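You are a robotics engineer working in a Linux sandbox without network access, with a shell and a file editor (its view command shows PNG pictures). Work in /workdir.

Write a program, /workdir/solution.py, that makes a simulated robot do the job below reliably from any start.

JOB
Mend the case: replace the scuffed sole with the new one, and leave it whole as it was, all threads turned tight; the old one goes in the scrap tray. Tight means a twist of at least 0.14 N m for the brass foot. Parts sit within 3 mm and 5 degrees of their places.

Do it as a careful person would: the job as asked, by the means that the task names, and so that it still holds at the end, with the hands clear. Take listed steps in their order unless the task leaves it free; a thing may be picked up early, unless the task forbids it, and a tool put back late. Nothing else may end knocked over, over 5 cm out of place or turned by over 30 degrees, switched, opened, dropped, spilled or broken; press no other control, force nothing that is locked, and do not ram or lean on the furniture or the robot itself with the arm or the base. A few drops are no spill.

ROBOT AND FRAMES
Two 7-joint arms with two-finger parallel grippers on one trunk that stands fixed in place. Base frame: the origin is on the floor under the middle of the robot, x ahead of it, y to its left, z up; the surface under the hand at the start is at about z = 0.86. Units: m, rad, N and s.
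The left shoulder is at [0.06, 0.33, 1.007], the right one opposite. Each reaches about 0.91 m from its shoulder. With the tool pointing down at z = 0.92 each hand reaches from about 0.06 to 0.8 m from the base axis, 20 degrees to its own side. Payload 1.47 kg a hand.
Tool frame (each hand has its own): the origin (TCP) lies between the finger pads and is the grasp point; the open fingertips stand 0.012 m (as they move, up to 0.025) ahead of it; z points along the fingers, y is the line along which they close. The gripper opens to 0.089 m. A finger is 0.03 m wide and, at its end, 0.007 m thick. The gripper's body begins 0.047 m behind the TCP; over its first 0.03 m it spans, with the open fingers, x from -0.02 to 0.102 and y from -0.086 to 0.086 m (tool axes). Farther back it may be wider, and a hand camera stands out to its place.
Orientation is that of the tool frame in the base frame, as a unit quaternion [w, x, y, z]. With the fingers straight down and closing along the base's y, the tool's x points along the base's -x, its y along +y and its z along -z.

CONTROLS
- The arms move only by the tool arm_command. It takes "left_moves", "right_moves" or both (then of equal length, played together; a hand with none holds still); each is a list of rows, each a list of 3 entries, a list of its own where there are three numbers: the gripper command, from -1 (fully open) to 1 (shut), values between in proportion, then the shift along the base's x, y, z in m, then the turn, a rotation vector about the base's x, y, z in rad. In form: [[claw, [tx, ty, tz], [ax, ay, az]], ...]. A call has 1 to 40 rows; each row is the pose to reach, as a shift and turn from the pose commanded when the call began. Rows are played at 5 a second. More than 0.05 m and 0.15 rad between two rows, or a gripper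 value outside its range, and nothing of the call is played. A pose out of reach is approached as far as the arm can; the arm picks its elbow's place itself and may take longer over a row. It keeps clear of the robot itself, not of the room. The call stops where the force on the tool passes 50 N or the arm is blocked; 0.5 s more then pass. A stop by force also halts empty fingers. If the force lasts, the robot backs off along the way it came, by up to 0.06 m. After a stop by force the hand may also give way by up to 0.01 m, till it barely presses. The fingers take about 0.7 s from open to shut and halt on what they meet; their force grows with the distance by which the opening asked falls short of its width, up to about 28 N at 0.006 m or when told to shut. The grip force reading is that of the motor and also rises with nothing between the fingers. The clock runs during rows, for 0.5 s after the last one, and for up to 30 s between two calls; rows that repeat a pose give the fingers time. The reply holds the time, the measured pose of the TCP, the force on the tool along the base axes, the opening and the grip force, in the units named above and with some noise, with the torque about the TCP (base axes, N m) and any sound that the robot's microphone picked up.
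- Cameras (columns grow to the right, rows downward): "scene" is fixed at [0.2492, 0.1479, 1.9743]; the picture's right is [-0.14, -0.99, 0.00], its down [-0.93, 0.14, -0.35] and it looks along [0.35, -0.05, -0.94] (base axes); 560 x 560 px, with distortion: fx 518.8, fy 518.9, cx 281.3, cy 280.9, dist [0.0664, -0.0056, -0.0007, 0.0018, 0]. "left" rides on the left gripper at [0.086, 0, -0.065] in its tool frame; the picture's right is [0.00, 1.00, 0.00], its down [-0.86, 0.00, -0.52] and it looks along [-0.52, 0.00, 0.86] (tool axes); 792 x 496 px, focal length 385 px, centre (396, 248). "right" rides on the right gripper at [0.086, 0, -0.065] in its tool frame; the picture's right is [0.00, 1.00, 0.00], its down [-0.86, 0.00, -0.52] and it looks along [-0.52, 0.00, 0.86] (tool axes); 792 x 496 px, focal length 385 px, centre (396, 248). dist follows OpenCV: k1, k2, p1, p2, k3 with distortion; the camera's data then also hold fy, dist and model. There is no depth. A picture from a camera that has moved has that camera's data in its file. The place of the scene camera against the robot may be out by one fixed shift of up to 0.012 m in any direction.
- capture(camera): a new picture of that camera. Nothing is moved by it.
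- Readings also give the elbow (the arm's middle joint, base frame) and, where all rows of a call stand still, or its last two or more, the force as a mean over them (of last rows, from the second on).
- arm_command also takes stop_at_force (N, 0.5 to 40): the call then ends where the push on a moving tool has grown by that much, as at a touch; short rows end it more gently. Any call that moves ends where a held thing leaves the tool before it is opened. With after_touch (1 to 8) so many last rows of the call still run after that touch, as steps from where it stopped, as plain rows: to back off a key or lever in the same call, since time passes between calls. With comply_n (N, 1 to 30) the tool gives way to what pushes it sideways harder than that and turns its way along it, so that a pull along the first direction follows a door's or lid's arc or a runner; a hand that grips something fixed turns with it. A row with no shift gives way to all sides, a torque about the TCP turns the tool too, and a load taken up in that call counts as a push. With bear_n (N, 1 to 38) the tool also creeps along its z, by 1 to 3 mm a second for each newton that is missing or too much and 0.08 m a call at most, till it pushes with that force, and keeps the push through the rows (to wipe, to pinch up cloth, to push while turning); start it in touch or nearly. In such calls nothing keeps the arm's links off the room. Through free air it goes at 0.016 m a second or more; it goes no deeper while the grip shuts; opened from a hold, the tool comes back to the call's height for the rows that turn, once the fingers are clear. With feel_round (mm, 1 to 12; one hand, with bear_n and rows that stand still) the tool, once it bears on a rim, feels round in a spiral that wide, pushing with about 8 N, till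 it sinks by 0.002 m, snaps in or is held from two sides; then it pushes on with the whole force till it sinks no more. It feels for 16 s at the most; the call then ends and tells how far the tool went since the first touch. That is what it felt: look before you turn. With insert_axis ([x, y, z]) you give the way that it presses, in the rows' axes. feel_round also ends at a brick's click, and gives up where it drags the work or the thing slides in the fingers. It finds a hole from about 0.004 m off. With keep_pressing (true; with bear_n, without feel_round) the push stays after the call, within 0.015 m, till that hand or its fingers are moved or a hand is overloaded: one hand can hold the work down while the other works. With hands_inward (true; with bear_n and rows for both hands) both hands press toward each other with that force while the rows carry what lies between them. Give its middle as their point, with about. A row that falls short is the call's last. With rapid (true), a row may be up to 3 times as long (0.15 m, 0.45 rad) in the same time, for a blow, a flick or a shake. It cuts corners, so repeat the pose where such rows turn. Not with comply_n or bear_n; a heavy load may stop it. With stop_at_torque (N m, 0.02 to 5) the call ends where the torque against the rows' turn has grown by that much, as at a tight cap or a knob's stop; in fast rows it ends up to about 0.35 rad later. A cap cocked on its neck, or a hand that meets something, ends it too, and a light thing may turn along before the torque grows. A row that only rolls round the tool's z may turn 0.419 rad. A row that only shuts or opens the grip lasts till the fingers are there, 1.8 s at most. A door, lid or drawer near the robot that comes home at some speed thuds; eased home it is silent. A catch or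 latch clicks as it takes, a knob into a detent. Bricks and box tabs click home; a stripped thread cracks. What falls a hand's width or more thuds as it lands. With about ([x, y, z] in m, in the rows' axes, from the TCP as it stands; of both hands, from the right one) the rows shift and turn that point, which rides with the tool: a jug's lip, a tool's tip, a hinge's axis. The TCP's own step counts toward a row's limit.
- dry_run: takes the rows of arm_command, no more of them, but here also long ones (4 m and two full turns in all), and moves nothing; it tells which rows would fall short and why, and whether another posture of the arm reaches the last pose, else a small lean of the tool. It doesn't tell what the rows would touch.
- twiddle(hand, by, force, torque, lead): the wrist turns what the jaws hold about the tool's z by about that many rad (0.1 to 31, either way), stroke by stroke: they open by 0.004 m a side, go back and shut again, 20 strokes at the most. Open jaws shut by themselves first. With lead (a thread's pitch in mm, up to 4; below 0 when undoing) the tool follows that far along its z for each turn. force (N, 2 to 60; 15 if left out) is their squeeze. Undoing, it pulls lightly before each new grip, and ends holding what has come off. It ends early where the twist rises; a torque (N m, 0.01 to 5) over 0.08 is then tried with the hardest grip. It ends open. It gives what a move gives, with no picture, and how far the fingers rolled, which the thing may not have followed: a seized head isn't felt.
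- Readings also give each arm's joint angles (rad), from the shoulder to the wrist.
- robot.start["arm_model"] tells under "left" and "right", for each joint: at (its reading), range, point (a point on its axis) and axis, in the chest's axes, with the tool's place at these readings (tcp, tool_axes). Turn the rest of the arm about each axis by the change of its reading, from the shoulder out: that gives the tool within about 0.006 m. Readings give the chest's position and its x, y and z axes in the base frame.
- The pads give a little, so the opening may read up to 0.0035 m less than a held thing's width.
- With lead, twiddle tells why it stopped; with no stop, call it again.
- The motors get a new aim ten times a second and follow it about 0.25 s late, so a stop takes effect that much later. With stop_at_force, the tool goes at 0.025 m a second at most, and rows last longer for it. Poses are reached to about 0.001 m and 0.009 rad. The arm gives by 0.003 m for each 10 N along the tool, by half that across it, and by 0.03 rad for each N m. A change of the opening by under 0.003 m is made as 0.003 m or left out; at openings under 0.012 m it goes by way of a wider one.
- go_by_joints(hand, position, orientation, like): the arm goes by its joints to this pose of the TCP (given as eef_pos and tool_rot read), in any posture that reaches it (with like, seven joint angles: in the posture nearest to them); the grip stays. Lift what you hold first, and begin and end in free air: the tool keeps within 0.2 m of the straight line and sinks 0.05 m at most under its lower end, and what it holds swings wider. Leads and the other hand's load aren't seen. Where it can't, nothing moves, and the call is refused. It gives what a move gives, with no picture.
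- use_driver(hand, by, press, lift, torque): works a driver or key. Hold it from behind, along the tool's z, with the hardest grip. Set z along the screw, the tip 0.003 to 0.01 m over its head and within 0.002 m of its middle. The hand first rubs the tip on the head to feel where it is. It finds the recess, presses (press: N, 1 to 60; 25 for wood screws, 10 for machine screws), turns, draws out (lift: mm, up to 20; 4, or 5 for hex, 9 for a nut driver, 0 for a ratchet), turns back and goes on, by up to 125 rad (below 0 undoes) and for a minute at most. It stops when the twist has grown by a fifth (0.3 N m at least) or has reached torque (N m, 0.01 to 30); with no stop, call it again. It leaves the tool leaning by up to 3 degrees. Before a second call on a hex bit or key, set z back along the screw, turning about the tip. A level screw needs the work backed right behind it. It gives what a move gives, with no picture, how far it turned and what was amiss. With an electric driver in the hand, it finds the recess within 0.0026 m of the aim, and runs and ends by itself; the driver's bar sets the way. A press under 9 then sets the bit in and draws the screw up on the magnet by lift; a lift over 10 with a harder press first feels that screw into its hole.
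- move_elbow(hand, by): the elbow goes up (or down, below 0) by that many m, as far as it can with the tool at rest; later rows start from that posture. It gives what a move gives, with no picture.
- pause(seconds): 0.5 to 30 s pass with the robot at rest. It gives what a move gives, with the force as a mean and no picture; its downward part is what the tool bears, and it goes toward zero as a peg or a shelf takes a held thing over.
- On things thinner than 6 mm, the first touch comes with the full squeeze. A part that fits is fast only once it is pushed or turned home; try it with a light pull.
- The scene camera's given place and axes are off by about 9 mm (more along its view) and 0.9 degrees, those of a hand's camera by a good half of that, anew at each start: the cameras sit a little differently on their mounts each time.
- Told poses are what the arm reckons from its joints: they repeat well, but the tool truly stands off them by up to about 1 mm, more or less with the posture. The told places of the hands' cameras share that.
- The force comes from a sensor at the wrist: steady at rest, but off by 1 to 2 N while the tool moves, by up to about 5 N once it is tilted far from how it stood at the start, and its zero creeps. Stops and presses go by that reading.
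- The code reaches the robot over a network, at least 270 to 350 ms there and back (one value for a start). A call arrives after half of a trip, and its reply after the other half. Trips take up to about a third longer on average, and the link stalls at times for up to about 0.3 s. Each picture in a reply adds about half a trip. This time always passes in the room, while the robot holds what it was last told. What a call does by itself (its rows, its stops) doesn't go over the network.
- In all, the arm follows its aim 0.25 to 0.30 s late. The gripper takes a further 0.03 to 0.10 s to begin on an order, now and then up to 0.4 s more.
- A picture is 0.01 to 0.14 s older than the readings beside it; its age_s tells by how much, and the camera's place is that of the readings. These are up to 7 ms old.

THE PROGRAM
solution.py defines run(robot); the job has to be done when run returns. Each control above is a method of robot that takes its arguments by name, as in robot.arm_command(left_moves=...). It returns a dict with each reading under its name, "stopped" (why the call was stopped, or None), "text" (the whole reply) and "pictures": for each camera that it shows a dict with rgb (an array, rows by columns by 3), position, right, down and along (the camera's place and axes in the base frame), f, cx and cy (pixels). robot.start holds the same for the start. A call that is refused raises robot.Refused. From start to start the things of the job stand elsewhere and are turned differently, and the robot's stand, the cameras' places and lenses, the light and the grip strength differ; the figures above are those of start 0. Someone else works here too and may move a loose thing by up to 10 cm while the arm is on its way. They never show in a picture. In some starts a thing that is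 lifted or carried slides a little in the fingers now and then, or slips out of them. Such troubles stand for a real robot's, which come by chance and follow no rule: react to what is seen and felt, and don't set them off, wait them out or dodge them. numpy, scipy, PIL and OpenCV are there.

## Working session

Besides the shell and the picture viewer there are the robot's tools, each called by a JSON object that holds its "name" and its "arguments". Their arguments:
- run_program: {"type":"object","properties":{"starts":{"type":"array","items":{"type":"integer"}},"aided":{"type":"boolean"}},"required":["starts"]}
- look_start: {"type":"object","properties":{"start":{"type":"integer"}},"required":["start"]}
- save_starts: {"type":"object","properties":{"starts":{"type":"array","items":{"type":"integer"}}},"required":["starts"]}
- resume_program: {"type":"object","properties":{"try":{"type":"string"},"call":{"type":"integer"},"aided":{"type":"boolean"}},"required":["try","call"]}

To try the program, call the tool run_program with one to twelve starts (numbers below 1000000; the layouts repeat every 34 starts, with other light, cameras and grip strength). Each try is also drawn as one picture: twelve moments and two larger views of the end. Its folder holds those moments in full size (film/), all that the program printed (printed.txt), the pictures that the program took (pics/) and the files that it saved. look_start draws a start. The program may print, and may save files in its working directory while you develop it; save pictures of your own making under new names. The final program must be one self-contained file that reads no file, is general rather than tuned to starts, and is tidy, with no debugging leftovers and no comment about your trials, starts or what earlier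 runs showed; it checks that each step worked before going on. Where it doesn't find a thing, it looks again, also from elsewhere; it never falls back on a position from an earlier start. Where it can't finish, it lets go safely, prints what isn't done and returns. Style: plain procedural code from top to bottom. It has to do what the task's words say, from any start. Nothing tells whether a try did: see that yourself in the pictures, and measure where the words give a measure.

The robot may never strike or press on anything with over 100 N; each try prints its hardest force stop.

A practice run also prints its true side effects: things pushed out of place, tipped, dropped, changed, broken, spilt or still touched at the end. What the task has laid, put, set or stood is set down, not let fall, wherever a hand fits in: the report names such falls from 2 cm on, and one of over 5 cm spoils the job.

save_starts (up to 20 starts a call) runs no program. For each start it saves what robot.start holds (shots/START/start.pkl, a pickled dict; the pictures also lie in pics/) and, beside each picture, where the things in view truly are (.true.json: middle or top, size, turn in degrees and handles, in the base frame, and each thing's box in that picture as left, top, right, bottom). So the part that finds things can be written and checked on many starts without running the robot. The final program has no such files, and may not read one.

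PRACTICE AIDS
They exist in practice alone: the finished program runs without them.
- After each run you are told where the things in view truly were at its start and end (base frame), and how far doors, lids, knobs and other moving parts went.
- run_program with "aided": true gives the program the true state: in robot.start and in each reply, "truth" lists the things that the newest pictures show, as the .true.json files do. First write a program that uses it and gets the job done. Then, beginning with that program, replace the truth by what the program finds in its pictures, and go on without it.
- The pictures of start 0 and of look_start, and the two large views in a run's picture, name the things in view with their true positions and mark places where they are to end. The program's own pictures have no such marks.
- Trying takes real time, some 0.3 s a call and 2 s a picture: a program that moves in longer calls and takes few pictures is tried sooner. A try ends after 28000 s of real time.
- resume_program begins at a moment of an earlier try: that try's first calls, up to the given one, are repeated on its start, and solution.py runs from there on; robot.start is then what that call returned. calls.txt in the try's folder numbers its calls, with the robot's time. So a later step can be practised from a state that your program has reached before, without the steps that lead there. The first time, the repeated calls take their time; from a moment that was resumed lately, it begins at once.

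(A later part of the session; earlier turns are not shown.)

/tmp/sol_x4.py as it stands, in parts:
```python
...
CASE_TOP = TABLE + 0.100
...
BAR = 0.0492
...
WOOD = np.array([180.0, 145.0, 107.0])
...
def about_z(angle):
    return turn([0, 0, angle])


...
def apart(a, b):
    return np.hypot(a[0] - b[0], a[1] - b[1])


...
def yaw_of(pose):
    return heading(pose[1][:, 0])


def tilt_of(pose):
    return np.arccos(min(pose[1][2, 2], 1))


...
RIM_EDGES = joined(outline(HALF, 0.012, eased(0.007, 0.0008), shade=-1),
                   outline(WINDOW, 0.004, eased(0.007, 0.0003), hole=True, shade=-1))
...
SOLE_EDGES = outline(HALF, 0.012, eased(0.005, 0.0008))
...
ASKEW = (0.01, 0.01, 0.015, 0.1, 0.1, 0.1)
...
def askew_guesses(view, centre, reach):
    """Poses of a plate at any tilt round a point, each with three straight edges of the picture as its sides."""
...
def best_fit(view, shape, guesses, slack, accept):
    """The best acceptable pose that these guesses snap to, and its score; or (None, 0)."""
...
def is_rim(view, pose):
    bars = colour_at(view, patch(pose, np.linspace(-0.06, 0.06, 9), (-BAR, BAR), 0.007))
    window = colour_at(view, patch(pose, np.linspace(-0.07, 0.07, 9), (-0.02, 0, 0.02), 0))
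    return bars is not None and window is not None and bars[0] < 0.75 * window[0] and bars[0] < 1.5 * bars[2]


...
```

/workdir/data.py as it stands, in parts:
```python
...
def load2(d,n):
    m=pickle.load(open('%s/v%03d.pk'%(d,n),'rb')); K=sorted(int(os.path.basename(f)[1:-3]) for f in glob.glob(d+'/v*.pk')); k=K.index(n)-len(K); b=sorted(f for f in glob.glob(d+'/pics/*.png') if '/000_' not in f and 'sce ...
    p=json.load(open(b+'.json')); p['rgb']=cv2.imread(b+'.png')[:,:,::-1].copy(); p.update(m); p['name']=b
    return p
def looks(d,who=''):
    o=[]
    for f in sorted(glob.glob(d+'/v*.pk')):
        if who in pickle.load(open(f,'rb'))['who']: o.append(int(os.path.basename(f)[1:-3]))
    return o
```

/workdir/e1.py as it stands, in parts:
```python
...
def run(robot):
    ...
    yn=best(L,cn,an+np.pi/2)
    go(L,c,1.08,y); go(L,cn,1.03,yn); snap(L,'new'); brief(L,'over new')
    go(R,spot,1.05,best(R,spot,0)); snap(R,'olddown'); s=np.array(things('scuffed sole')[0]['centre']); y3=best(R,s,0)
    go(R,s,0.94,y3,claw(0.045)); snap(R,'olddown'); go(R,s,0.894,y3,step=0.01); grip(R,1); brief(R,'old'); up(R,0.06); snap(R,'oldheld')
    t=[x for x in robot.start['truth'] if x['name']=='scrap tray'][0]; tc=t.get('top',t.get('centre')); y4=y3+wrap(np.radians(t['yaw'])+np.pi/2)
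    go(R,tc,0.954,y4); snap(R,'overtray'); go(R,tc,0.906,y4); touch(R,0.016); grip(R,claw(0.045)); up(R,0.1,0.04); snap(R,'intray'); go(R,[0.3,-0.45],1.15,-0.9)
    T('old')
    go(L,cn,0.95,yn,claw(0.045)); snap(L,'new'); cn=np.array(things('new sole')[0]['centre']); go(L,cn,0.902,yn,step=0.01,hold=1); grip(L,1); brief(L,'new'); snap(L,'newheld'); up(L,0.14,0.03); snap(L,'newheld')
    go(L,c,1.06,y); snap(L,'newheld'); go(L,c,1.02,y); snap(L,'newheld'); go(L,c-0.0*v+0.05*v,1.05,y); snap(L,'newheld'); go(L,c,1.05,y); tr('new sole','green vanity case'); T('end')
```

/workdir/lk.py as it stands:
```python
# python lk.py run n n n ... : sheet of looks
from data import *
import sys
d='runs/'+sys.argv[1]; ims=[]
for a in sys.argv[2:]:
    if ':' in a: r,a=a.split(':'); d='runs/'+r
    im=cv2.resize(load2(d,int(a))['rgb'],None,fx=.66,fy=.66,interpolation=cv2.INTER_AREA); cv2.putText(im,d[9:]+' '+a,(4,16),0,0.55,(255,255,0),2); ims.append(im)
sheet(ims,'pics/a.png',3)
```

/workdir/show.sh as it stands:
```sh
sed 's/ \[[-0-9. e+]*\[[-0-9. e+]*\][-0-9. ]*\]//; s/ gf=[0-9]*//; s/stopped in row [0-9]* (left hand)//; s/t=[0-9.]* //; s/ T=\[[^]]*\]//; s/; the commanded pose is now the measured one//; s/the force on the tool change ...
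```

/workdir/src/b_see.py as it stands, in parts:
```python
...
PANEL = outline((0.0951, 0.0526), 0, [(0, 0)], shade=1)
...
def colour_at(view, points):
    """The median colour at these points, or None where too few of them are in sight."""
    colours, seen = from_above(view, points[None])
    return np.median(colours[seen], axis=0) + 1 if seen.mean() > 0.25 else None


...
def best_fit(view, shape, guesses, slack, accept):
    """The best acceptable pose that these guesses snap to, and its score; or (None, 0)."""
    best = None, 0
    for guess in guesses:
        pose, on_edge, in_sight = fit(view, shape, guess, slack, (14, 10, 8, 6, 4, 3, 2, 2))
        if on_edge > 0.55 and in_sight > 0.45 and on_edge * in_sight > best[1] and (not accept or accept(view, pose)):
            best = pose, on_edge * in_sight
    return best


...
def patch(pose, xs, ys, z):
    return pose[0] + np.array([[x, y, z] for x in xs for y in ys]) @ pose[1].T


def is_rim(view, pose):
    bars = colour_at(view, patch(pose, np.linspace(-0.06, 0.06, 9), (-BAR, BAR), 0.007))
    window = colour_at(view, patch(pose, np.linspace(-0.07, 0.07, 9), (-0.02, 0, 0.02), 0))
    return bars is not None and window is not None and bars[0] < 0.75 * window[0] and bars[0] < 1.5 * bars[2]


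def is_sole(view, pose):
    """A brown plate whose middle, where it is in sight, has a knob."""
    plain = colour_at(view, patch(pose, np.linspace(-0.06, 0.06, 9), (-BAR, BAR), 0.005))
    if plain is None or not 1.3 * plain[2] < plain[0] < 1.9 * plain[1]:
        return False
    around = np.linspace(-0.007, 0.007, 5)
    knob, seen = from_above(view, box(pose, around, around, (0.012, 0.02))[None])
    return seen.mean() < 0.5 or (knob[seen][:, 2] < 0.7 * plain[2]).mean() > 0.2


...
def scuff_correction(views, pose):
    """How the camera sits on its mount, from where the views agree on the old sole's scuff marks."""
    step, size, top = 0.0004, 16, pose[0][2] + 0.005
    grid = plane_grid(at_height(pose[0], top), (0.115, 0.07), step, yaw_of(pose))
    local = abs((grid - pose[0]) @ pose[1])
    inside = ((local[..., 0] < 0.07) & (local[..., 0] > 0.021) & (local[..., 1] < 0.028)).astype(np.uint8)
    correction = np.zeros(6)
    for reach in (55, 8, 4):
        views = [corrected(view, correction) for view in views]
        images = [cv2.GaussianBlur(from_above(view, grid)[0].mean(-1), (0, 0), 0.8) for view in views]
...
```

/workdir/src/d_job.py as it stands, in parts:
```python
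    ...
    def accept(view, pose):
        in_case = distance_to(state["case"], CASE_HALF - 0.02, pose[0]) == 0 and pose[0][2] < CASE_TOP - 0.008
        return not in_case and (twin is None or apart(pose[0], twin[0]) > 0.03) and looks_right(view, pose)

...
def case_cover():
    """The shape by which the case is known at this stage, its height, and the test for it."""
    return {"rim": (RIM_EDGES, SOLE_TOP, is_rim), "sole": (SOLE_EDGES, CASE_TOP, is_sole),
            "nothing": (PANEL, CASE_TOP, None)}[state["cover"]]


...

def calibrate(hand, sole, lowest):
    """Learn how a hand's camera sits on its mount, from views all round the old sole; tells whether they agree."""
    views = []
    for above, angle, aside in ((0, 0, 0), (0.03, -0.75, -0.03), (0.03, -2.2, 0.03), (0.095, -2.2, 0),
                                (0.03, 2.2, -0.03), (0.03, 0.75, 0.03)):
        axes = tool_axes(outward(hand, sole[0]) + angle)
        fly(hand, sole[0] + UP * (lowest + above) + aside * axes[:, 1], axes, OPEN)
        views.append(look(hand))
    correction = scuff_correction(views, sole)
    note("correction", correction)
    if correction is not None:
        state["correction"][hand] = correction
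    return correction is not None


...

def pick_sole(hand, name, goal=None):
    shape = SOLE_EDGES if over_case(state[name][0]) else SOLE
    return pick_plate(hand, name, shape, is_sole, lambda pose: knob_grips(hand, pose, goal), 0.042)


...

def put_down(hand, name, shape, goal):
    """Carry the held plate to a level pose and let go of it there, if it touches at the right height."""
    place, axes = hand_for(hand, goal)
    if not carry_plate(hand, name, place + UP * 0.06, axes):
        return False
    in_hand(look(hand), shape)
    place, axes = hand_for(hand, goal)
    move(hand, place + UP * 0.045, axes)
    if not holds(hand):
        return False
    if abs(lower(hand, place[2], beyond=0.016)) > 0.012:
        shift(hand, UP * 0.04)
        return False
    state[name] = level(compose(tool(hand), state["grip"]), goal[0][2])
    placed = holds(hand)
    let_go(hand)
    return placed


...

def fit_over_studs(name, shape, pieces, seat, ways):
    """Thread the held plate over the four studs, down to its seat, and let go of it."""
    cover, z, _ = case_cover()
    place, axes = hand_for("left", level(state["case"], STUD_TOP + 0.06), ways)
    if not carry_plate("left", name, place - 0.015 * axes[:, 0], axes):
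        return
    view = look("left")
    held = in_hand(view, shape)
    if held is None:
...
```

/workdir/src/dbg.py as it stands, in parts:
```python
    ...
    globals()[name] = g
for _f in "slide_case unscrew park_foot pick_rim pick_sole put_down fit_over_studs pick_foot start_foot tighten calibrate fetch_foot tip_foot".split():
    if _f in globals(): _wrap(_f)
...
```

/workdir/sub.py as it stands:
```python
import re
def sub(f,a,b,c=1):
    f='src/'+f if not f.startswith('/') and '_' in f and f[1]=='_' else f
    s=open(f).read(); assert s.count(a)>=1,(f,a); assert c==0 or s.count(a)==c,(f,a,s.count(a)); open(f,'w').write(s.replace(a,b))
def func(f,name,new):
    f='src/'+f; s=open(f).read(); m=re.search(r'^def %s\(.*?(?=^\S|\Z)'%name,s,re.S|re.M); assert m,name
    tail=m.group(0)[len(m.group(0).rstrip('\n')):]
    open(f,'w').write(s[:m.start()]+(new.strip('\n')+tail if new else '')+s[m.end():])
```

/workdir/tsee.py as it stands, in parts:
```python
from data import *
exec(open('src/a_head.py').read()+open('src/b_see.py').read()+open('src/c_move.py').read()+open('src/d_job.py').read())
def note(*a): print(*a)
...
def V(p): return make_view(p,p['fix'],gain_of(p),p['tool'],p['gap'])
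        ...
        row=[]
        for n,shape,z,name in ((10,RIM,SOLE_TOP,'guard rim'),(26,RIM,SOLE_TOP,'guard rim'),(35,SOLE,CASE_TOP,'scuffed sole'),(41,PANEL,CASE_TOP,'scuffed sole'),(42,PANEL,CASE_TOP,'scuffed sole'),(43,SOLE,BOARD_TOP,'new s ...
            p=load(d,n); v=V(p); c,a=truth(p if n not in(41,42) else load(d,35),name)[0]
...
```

View /workdir/pics/a.png

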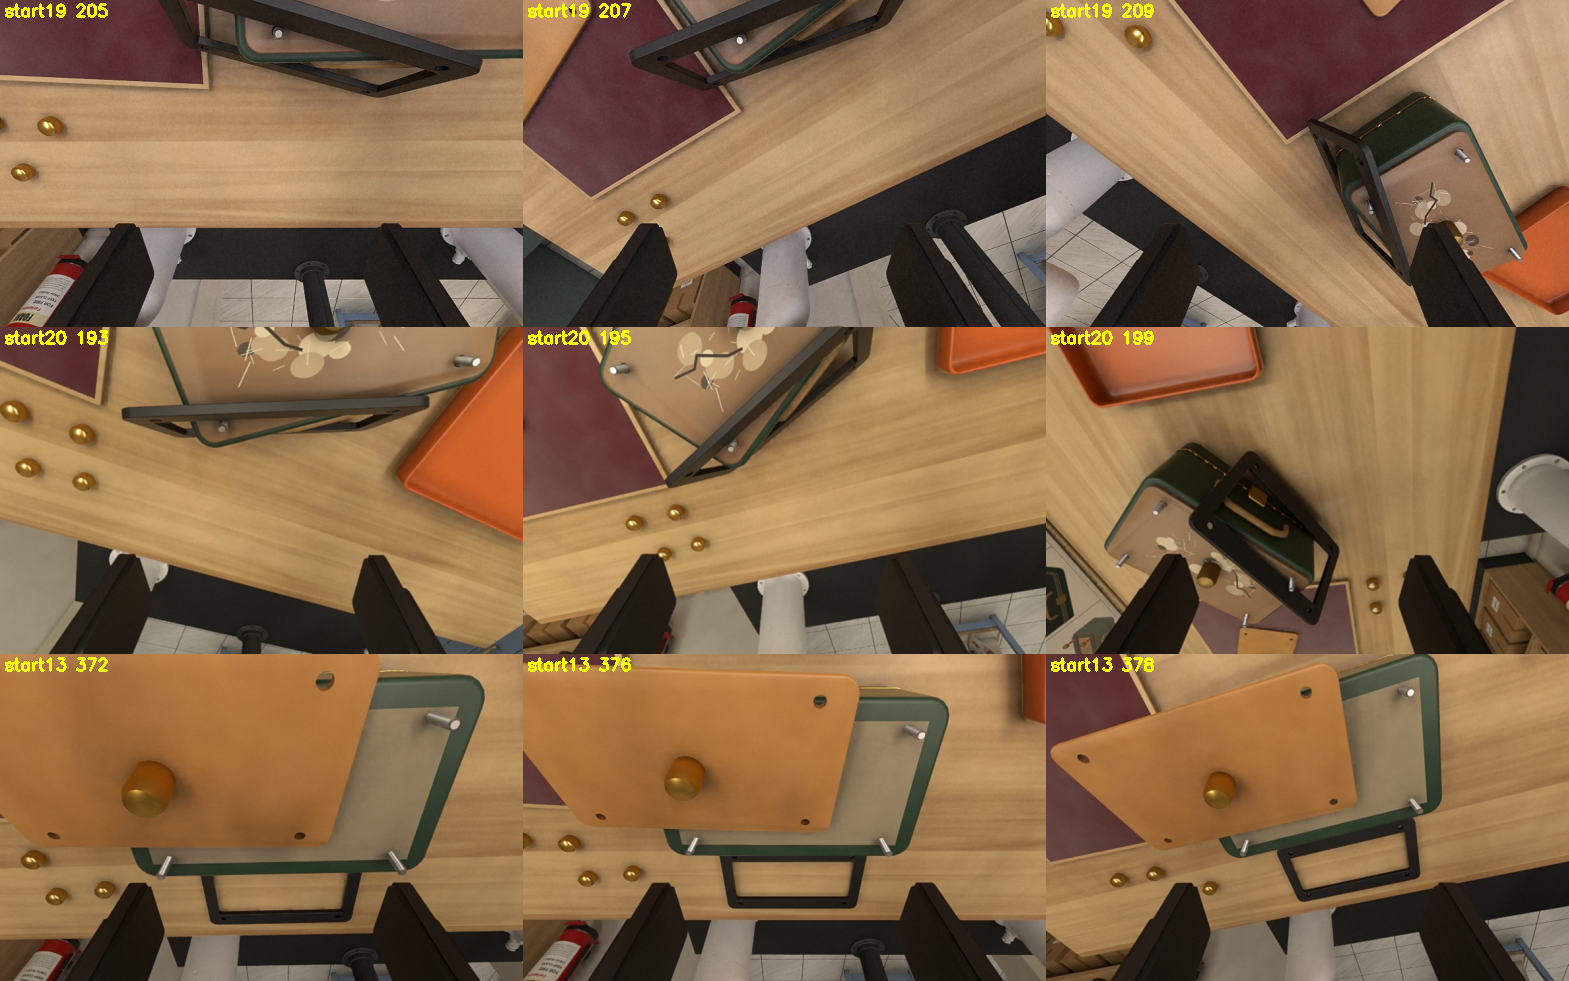

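```bash
cd /workdir && L=runs/020_start17/log.txt; sed -n '/^#490 /,/^#494 /p' $L | sh show.sh 200; python lk.py 020_start17 489 492 020_start19:211 213 215 020_start20:197 201 203; cat > t13.py <<'E'
from tsee import *
import time,sys
def test(d,n,name,acc=None):
    p=load2(d,n); v=V(p); place=p['tool'][0]
    shape=RIM_EDGES if name=='guard rim' else SOLE_EDGES
    G=askew_guesses(v,place,.35)
    pose,s=best_fit(v,shape,G,ASKEW,acc)
    x=[x for x in p['truth'] if x['name']==name and 'centre' in x]
    print(d,n,len(G),pose and (np.round(pose[0]*1000),round(np.degrees(yaw_of(pose))),round(np.degrees(tilt_of(pose))),is_rim(v,pose)),round(s,2),x and (np.round(np.array(x[0]['centre'])*1000),x[0]['yaw'],x[0].get('tilt')))
if __name__=='__main__':
  for d in ('runs/020_start19','runs/020_start20'):
    for n in looks(d,'find_plate'): test(d,n,'guard rim')
E
python t13.py
```

```text
#490 l 3r -> p=[ 373.2  276.3 1049.5] f=87.48 l=9.25 F=[-0.1, 0.3, -1.1] gap=0.0364 j=0.6,-0.7,-0.3,2.4,-0.3,1.3,2.0  
#491 l 2r -> p=[373.7 276.5 987.4] f=87.56 l=8.69 F=[0.1, 0.3, -0.3] gap=0.0364 j=0.6,-0.7,-0.4,2.6,-0.3,1.1,2.0  
#492 look left look<pick_plate<pick_rim
     close rim [471.3 254.2 928. ] 177.8 62 0.87
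<< pick_rim False  foot 275 135 868 167/0; foot 265 190 868 3/0; foot 465 -60 868 -29/0; scu 661 -176 878 -116/0
#493 l 2r -> p=[ 373.9  276.7 1050.2] f=87.56 l=8.52 F=[0.0, 0.5, -0.6] gap=0.0888 j=0.6,-0.7,-0.3,2.4,-0.3,1.3,2.0  
#494 l 3r -> p=[ 471.4  253.7 1049.9] f=92.43 l=0.16 F=[0.2, 0.2, -0.6] gap=0.0888 j=0.7,-0.2,-0.4,2.0,-0.1,1.3,1.9  
runs/020_start19 205 60 (array([432.,  89., 931.]), -105, 65, np.False_) 0.79 (array([430.,  90., 932.]), -105.0, 65)
runs/020_start19 207 60 (array([433.,  89., 931.]), 75, 65, np.False_) 0.69 (array([430.,  90., 932.]), -105.0, 65)
runs/020_start19 209 60 (array([433.,  90., 930.]), -105, 65, np.False_) 0.71 (array([430.,  90., 932.]), -105.0, 65)
runs/020_start19 211 60 None 0 (array([430.,  90., 932.]), -105.0, 65)
runs/020_start19 213 25 None 0 (array([430.,  90., 932.]), -105.0, 65)
runs/020_start19 215 60 (array([432.,  90., 929.]), -105, 65, np.False_) 0.79 (array([430.,  90., 932.]), -105.0, 65)
runs/020_start20 193 60 (array([507., 207., 930.]), 114, 65, np.False_) 0.71 (array([506., 205., 932.]), -66.0, 65)
runs/020_start20 195 60 (array([507., 207., 929.]), 114, 65, np.False_) 0.74 (array([506., 205., 932.]), -66.0, 65)
runs/020_start20 197 60 None 0 (array([506., 205., 932.]), -66.0, 65)
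runs/020_start20 199 60 None 0 (array([506., 205., 932.]), -66.0, 65)
runs/020_start20 201 55 None 0 (array([506., 205., 932.]), -66.0, 65)
runs/020_start20 203 60 (array([508., 206., 928.]), -66, 65, np.False_) 0.88 (array([506., 205., 932.]), -66.0, 65)
```

View /workdir/pics/a.png

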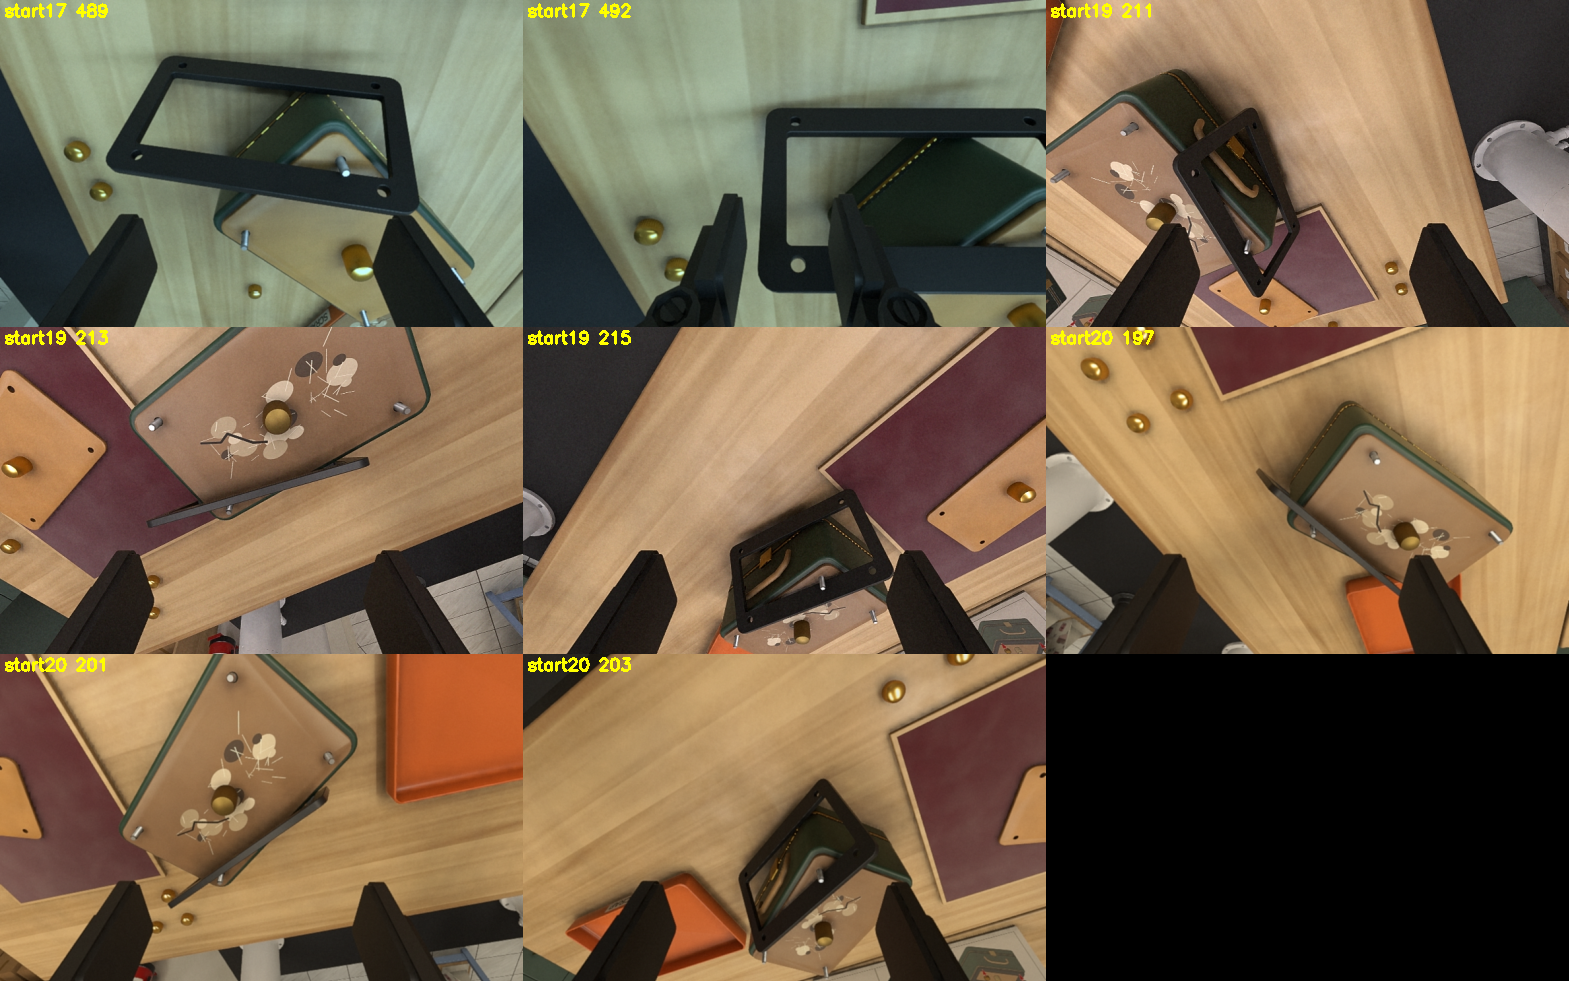

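```bash
cd /workdir && python - <<'E'
from sub import *
func('b_see.py','is_rim','''
def is_rim(view, pose):
    """Black bars, darker than what shows between them, which may be the dark case if the rim leans on it."""
    bars = colour_at(view, patch(pose, np.linspace(-0.06, 0.06, 9), (-BAR, BAR), 0.007))
    window = WOOD if tilt_of(pose) > 0.3 else colour_at(view, patch(pose, np.linspace(-0.07, 0.07, 9), (-0.02, 0, 0.02), 0))
    return bars is not None and window is not None and bars[0] < 0.75 * window[0] and bars[0] < 1.5 * bars[2]
''')
sub('b_see.py','''    return seen.mean() < 0.5 or (knob[seen][:, 2] < 0.7 * plain[2]).mean() > 0.2
''','''    _, green, blue = knob[seen].T
    return seen.mean() < 0.5 or ((blue < 0.7 * plain[2]) & (green > 1.45 * blue)).mean() > 0.2


def is_panel(view, pose):
    """The case's bare underside, with a green edge round it."""
    edge = colour_at(view, patch(pose, np.linspace(-0.08, 0.08, 9), (-0.057, 0.057), 0))
    return edge is not None and edge[1] > 1.08 * edge[0]
''')
sub('d_job.py','(PANEL, CASE_TOP, None)','(PANEL, CASE_TOP, is_panel)')
sub('b_see.py','and (not accept or accept(view, pose))','and accept(view, pose)')
E
cat > t16.py <<'E'
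# replay logged finds/close looks: does the present acceptance test pass the logged pose, and was that pose true?
from tsee import *
import re,sys
from collections import Counter
C=Counter(); G=[]; P=[]
for d in sys.argv[1:]:
    L=open(d+'/log.txt').read().split('\n')
    for a,b in zip(L,L[1:]):
        m=re.match(r'#(\d+) look',a)
        k=re.match(r'\s+(find|close) (case|rim|old sole|new sole) \(?(?:array\()?\[([^\]]*)\]\)?,? (?:np.float64\()?([-\d.]+)\)?,? (\d+)\)? ([\d.]+)',b)
        if not(m and k) or int(k[5])>2: continue
        p=load2(d,int(m[1])); v=V(p); pose=np.array(k[3].replace(',',' ').split(),float)/1000,about_z(np.radians(float(k[4])))
        name=k[2]; cover=p['state']['cover']
        acc={'rim':is_rim,'sole':is_sole,'nothing':is_panel}[cover] if name=='case' else is_rim if name=='rim' else is_sole
        tn={'case':'green vanity case','rim':'guard rim','old sole':'scuffed sole'}.get(name,name)
        t=[x for x in p['truth'] or [] if x['name']==tn and 'centre' in x]
        true=bool(apart(t[0]['centre'],pose[0])<.015) if t else None
        ok=bool(acc(v,pose)); C[acc.__name__,true,ok]+=1
        if acc is is_panel:
            e=colour_at(v, patch(pose, np.linspace(-0.08, 0.08, 9), (-0.057, 0.057), 0)); P.append((true,round(float(e[1]/e[0]),2)))
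        if ok!=true and not(ok and true is None and float(k[6])>.8): print(d[5:],m[1],k[1],name,true,ok,k[6],np.round(pose[0]*1000))
print(C); print(sorted(P,key=lambda x:x[1]))
E
python t16.py runs/020* runs/018* | cut -c1-900 | tail -50
```

```text
020_start13 335 close old sole None True 0.79 [ 549. -100.  890.]
020_start13 372 find new sole None False 0.9 [239. 204. 862.]
020_start13 374 find new sole None False 0.69 [244. 198. 879.]
020_start13 378 find case None False 0.56 [365. 225. 958.]
020_start13 380 find case None False 0.61 [342. 180. 971.]
020_start13 382 find case None False 0.56 [305. 171. 956.]
020_start13 384 find case None False 0.6 [293. 168. 952.]
020_start13 387 close new sole None False 0.49 [243. 200. 871.]
020_start13 390 find new sole None False 0.32 [295. 245. 960.]
020_start13 392 find new sole None True 0.3 [380. 223. 977.]
020_start13 416 find case None False 0.58 [289. 139. 953.]
020_start13 439 find case None False 0.61 [288. 160. 953.]
020_start13 462 find case None False 0.62 [288. 164. 953.]
020_start13 485 find case None False 0.61 [288. 166. 953.]
020_start13 508 find case None False 0.61 [288. 165. 953.]
020_start13 521 find case None False 0.63 [287. 166. 953.]
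020_start13 537 find case None False 0.6 [287. 166. 953.]
020_start17 437 find new sole False True 0.4 [561. 150. 982.]
020_start17 439 find new sole False True 0.63 [ 643. -115.  912.]
018_start28 200 close new sole False True 0.61 [282. 165. 861.]
018_start28 214 close new sole False True 0.62 [282. 165. 861.]
Counter({('is_rim', True, True): 211, ('is_sole', True, True): 142, ('is_sole', None, True): 27, ('is_panel', True, True): 21, ('is_sole', False, False): 16, ('is_panel', None, False): 11, ('is_sole', None, False): 4, ('is_sole', False, True): 4, ('is_rim', None, True): 3, ('is_panel', None, True): 1})
[(None, 0.7), (None, 0.78), (None, 0.78), (None, 0.8), (None, 0.81), (None, 0.81), (None, 0.82), (None, 0.82), (None, 0.83), (None, 0.84), (None, 0.86), (True, 1.18), (True, 1.18), (True, 1.18), (True, 1.19), (True, 1.19), (True, 1.19), (True, 1.2), (True, 1.2), (True, 1.2), (True, 1.21), (None, 1.21), (True, 1.21), (True, 1.21), (True, 1.21), (True, 1.21), (True, 1.21), (True, 1.21), (True, 1.21), (True, 1.21), (True, 1.21), (True, 1.23), (True, 1.25)]
```

```bash
cd /workdir && python - <<'E'
from sub import *
sub('b_see.py','edge[1] > 1.08 * edge[0]','edge[1] > edge[0]')
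E
for s in 4 7 11 12 14 16 17 18; do echo "== $s: $(grep '^<<' runs/020_start$s/log.txt | awk '{printf "%s%s ", $2, ($3=="False"?"!":"")}' | sed 's/slide_case //g; s/unscrew park_foot/U/g; s/pick_foot start_foot tighten/S/g; s/pick_rim/R/g; s/pick_sole/P/g; s/put_down/d/g; s/fit_over_studs/F/g; s/calibrate/c/g')"; done; grep -h "left the tool\|slid\|slip" runs/020*/log.txt | cut -c1-60 | head; awk '/>> tighten/{n++} n==1' runs/020_start18/log.txt | head -24 | sh show.sh 220
```

```text
== 4: c U U U U R d! R d P d! P d c P d! P d P d! P d P F R F R F S S S S 
== 7: c U U U U R d! R d P d! P d c P d! P d P d P F P F R F R F S S S S 
== 11: c U U U U R d! R d P d! P d c P d! P d P d! P F R F R d R F S S S S 
== 12: c U U U U R d! R d P d! P d c P d! P d P d P F P d P F R F R F S S S S 
== 14: c U U U U R d! R d P d! P d c P d! P d P d P F P d P F R F R d R F S fetch_foot S S S 
== 16: c U U U U R d! R d P d! P d c P d! P d P F P F d P F R F R F S S S S 
== 17: c unscrew fetch_foot tip_foot pick_foot park_foot U U U R d! R d P d! P d c P d! P d P d P F P F R F R! R! R! R! R! R! R! R! R! 
== 18: c unscrew fetch_foot fetch_foot fetch_foot pick_foot park_foot U U U R d! R d P d! P d c P d! P d P d P F P d P F R F R F S S S S 
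>> slide_case
<< slide_case  case 453 -5 920 -78/0; new 792 320 882 -169/0
>> slide_case
<< slide_case  case 453 -5 920 -78/0; new 792 320 882 -169/0
>> slide_case
<< slide_case  case 453 -5 920 -78/0; new 792 320 882 -169/0
>> slide_case
<< slide_case  case 454 -5 920 -78/0; new 792 320 882 -169/0
>> slide_case
<< slide_case  case 454 -5 920 -78/0; new 792 320 882 -169/0
>> tighten
#525 l 2r -> p=[ 518.   180.3 1003.9] f=72.18 l=0.26 F=[0.7, -0.2, -0.2] gap=0.0323 j=0.5,0.0,-0.2,1.9,0.0,1.2,1.6  
#526 l 5r -> p=[ 517.9  180.  1003.9] f=139.87 l=0.26 F=[0.1, -0.3, -0.3] gap=0.0323 j=0.5,0.0,-0.2,1.9,0.0,1.2,2.8  
#527 l 2r -> p=[ 518.   180.  1004.1] f=139.76 l=0.26 F=[0.2, -0.4, -0.3] gap=0.0216 j=0.5,0.0,-0.2,1.9,0.0,1.2,2.8  
#528 l 15r{'torque': 0.12} -> p=[ 517.8  180.  1003.3] f=-175.53 l=0.23 F=[1.2, -0.7, -0.8] gap=0.0216 j=0.4,0.0,-0.1,1.9,0.0,1.2,-2.7  
     turned 5.502815276428758
#529 l 2r -> p=[ 517.8  180.1 1003.3] f=-175.53 l=0.23 F=[0.7, -0.4, -0.7] gap=0.0328 j=0.4,0.0,-0.1,1.9,0.0,1.2,-2.7  
#530 l 15r -> p=[ 518.1  180.2 1003.2] f=139.61 l=0.26 F=[0.6, -0.4, -0.8] gap=0.0328 j=0.4,0.0,-0.0,1.9,0.0,1.2,2.7  
#531 l 2r -> p=[ 518.1  180.2 1003.4] f=139.40 l=0.26 F=[0.3, -1.0, -0.6] gap=0.0216 j=0.4,0.0,-0.0,1.9,0.0,1.2,2.7  
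#532 l 15r{'torque': 0.12} -> p=[ 518.2  179.9 1002.4] f=-175.64 l=0.00 F=[0.3, -0.4, -0.4] gap=0.0216 j=0.3,0.0,0.0,1.9,-0.0,1.2,-2.7  
     turned 11.001312773679594
#533 l 2r -> p=[ 518.2  179.9 1002.4] f=-175.64 l=0.00 F=[0.3, -0.2, -0.4] gap=0.0328 j=0.3,0.0,0.0,1.9,-0.0,1.2,-2.7  
#534 l 15r -> p=[ 518.4  179.7 1002.6] f=139.50 l=0.16 F=[0.4, -0.6, -0.7] gap=0.0328 j=0.3,0.0,0.0,1.9,0.0,1.2,2.8  
#535 l 2r -> p=[ 518.4  180.  1002.5] f=139.65 l=0.23 F=[0.1, -0.6, -0.3] gap=0.0216 j=0.3,0.0,0.0,1.9,0.0,1.2,2.8  
#536 l 15r{'torque': 0.12} -> p=[ 518.4  180.3 1001.5] f=-175.76 l=0.16 F=[0.8, -0.6, 0.4] gap=0.0216 j=0.2,0.0,0.1,1.9,0.0,1.2,-2.8  
     turned 16.50625373216723
#537 l 2r -> p=[ 518.1  180.3 1001.2] f=-175.76 l=0.16 F=[0.3, -0.7, -0.8] gap=0.0328 j=0.2,0.0,0.1,1.9,0.0,1.2,-2.8  
#538 l 15r -> p=[ 518.5  180.3 1001.2] f=139.50 l=0.00 F=[0.5, -0.5, -0.6] gap=0.0328 j=0.2,0.0,0.1,1.9,-0.0,1.2,2.8  
#539 l 2r -> p=[ 518.4  180.2 1001.2] f=139.50 l=0.00 F=[0.5, -0.3, -0.5] gap=0.0216 j=0.2,0.0,0.1,1.9,-0.0,1.2,2.8  
#540 l 15r{'torque': 0.12} -> p=[ 518.1  180.2 1000.9] f=-0.69 l=0.11 F=[0.2, -0.1, -0.5] gap=0.0216 j=0.2,0.0,0.1,1.9,-0.0,1.2,0.3 : the torque grew by the amount asked 
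     turned 18.953075120509773
#541 l 2r -> p=[ 518.1  180.2 1000.9] f=-0.69 l=0.11 F=[0.1, -0.3, -0.4] gap=0.0323 j=0.2,0.0,0.1,1.9,-0.0,1.2,0.3  
#542 l twiddle {'by': 6, 'force': 30, 'torque': 0.2, 'lead': np.float64(1.0)} -> p=[ 518.2  180.2 1000.9] f=-0.69 l=0.11 F=[0.3, -0.1, -0.6] gap=0.0323 j=0.2,0.0,0.1,1.9,-0.0,1.2,0.3 the twist at the wrist rose to the to
#543 l 2r -> p=[ 518.2  180.3 1000.9] f=-0.69 l=0.11 F=[0.3, 0.0, -0.6] gap=0.0357 j=0.2,0.0,0.1,1.9,-0.0,1.2,0.3  
```

```bash
cd /workdir && for s in 4 7 11 12 14 16 18; do echo "== $s"; awk '/>> tighten/{on=1} on&&/turned/{t=$2} on&&/<< tighten/{printf "%.1f ", t; on=0}' runs/020_start$s/log.txt; grep "twiddle {'by': 6" runs/020_start$s/log.txt | sed 's/.*-> p=\[\([^]]*\)\].*j=[^ ]* /\1 /' | cut -c1-230 | awk '{print}' | cut -c1-150| head -6; done; grep "twiddle {'by': 6" runs/020_start18/log.txt | head -1 | cut -c200-; grep "<< tighten\|<< start_foot\|<< unscrew" runs/020_start18/log.txt | cut -c1-230
```

```text
== 4
19.1 18.9 19.0 19.0 556.3 290.  997.  the twist at the wrist rose to the torque asked for fingers rolled: 0.017|strokes: 2
669.9 137.9 996.9 the twist at the wrist rose to the torque asked for fingers rolled: 0.175|strokes: 2
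575.2 126.8 997.  the twist at the wrist rose to the torque asked for fingers rolled: 0.017|strokes: 2
650.6 300.4 997.7 the twist at the wrist rose to the torque asked for fingers rolled: 0.017|strokes: 2
== 7
19.0 15.9 19.0 19.0 516.4 235.8 997.7 the twist at the wrist rose to the torque asked for fingers rolled: 0.192|strokes: 2
561.9  50.3 997.3 the twist at the wrist rose to the torque asked for fingers rolled: 2.426|strokes: 3
471.   76.6 997.2 the twist at the wrist rose to the torque asked for fingers rolled: 0.017|strokes: 2
607.3 209.2 997.2 the twist at the wrist rose to the torque asked for fingers rolled: 0.192|strokes: 2
== 11
19.1 19.0 19.1 19.0 395.4  67.5 997.6 the twist at the wrist rose to the torque asked for fingers rolled: 0.017|strokes: 2
521.4 -73.7 997.9 the twist at the wrist rose to the torque asked for fingers rolled: 0.017|strokes: 2
428.  -93.2 998.  the twist at the wrist rose to the torque asked for fingers rolled: 0.017|strokes: 2
487.5  86.7 997.9 the twist at the wrist rose to the torque asked for fingers rolled: 0.017|strokes: 2
== 12
19.0 18.9 19.0 19.0 515.3 241.9 997.2 the twist at the wrist rose to the torque asked for fingers rolled: 0.017|strokes: 2
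635.9  95.1 997.4 the twist at the wrist rose to the torque asked for fingers rolled: 0.175|strokes: 2
542.8  79.5 997.3 the twist at the wrist rose to the torque asked for fingers rolled: 0.698|strokes: 2
609.6 257.8 997.4 the twist at the wrist rose to the torque asked for fingers rolled: 0.175|strokes: 2
== 14
19.1 18.8 19.0 19.0 477.1 244.1 997.  the twist at the wrist rose to the torque asked for fingers rolled: 0.017|strokes: 2
622.6 121.7 996.6 the twist at the wrist rose to the torque asked for fingers rolled: 0.017|strokes: 2
533.1  89.4 997.  the twist at the wrist rose to the torque asked for fingers rolled: 0.175|strokes: 2
566.8 276.  997.4 the twist at the wrist rose to the torque asked for fingers rolled: 0.017|strokes: 2
== 16
18.9 18.3 19.1 19.0 594.8 240.  997.1 the twist at the wrist rose to the torque asked for fingers rolled: 0.017|strokes: 2
544.8  57.  997.2 the twist at the wrist rose to the torque asked for fingers rolled: 0.524|strokes: 2
478.1 124.9 997.5 the twist at the wrist rose to the torque asked for fingers rolled: 0.017|strokes: 2
661.5 172.9 997.4 the twist at the wrist rose to the torque asked for fingers rolled: 0.017|strokes: 2
== 18
19.0 18.8 19.0 18.9  518.2  180.2 1000.9 the twist at the wrist rose to the torque asked for fingers rolled: 0.0|strokes: 2
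481.   -5.6 997.3 the twist at the wrist rose to the torque asked for fingers rolled: 0.017|strokes: 2
409.6  57.3 997.7 the twist at the wrist rose to the torque asked for fingers rolled: 0.017|strokes: 2
589.2 117.7 997.3 the twist at the wrist rose to the torque asked for fingers rolled: 0.017|strokes: 2
1,1.9,-0.0,1.2,0.3 the twist at the wrist rose to the torque asked for fingers rolled: 0.0|strokes: 2
<< unscrew True case 511 91 920 -120/0; new 668 374 882 -46/0; rim 515 89 968 -120/0; foot 514 184 983 116/0; foot 433 41 980 -120/0; foot 596 136 980 -120/0; foot 515 -6 980 -120/0; scu 515 89 974 -120/0
<< unscrew True case 495 91 920 -131/0; new 668 374 882 -46/0; rim 499 88 968 -131/0; foot 390 475 868 -143/0; foot 409 57 980 -131/0; foot 588 119 980 -131/0; foot 481 -5 1011 77/0; scu 499 88 974 -131/0; tray 710 -214 875 -86/0
<< unscrew True case 495 91 920 -131/0; new 668 374 882 -46/0; rim 499 88 968 -131/0; foot 390 475 868 -143/0; foot 409 57 1011 89/1; foot 588 119 980 -131/0; foot 325 475 868 -14/0; scu 499 88 974 -131/0; tray 710 -214 875 -86/0
<< unscrew True case 495 91 920 -131/0; new 668 374 882 -46/0; rim 499 88 968 -131/0; foot 390 475 868 -143/0; foot 415 540 868 -8/0; foot 588 118 1012 72/1; foot 325 475 868 -14/0; scu 499 88 974 -131/0; tray 710 -214 875 -86/0
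<< start_foot True case 496 90 920 -131/0; new 499 87 974 49/0; rim 499 87 968 -132/0; foot 518 180 983 -93/0; scu 709 -214 878 -87/0
<< tighten True case 496 90 920 -131/0; new 499 87 974 49/0; rim 499 87 968 -132/0; foot 518 180 980 -102/0; scu 709 -214 878 -87/0
<< start_foot True case 496 90 920 -132/0; new 499 87 974 48/0; rim 499 87 968 -132/0; foot 481 -6 983 13/0; scu 709 -214 878 -87/0; tray 710 -214 875 -86/0
<< tighten True case 496 90 920 -131/0; new 499 87 974 49/0; rim 499 87 968 -132/0; foot 481 -6 980 11/0; scu 709 -214 878 -87/0; tray 710 -214 875 -86/0
<< start_foot True case 496 90 920 -132/0; new 499 87 974 48/0; rim 498 87 968 -132/0; foot 409 58 983 22/0; foot 480 -5 980 11/0; scu 709 -214 878 -87/0; tray 710 -214 875 -86/0
<< tighten True case 496 90 920 -131/0; new 499 87 974 48/0; rim 499 87 968 -132/0; foot 409 57 980 14/0; foot 481 -6 980 11/0; scu 709 -214 878 -87/0; tray 710 -214 875 -86/0
<< start_foot True case 496 90 920 -131/0; new 499 87 974 48/0; rim 498 87 968 -132/0; foot 518 180 980 -100/0; foot 409 57 980 14/0; foot 589 117 983 -2/0; scu 709 -214 878 -87/0; tray 710 -214 875 -86/0
<< tighten True case 496 90 920 -131/0; new 499 87 974 49/0; rim 499 87 968 -132/0; foot 518 180 980 -100/0; foot 410 57 980 14/0; foot 589 118 980 -10/0; scu 709 -214 878 -87/0; tray 710 -214 875 -86/0
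```

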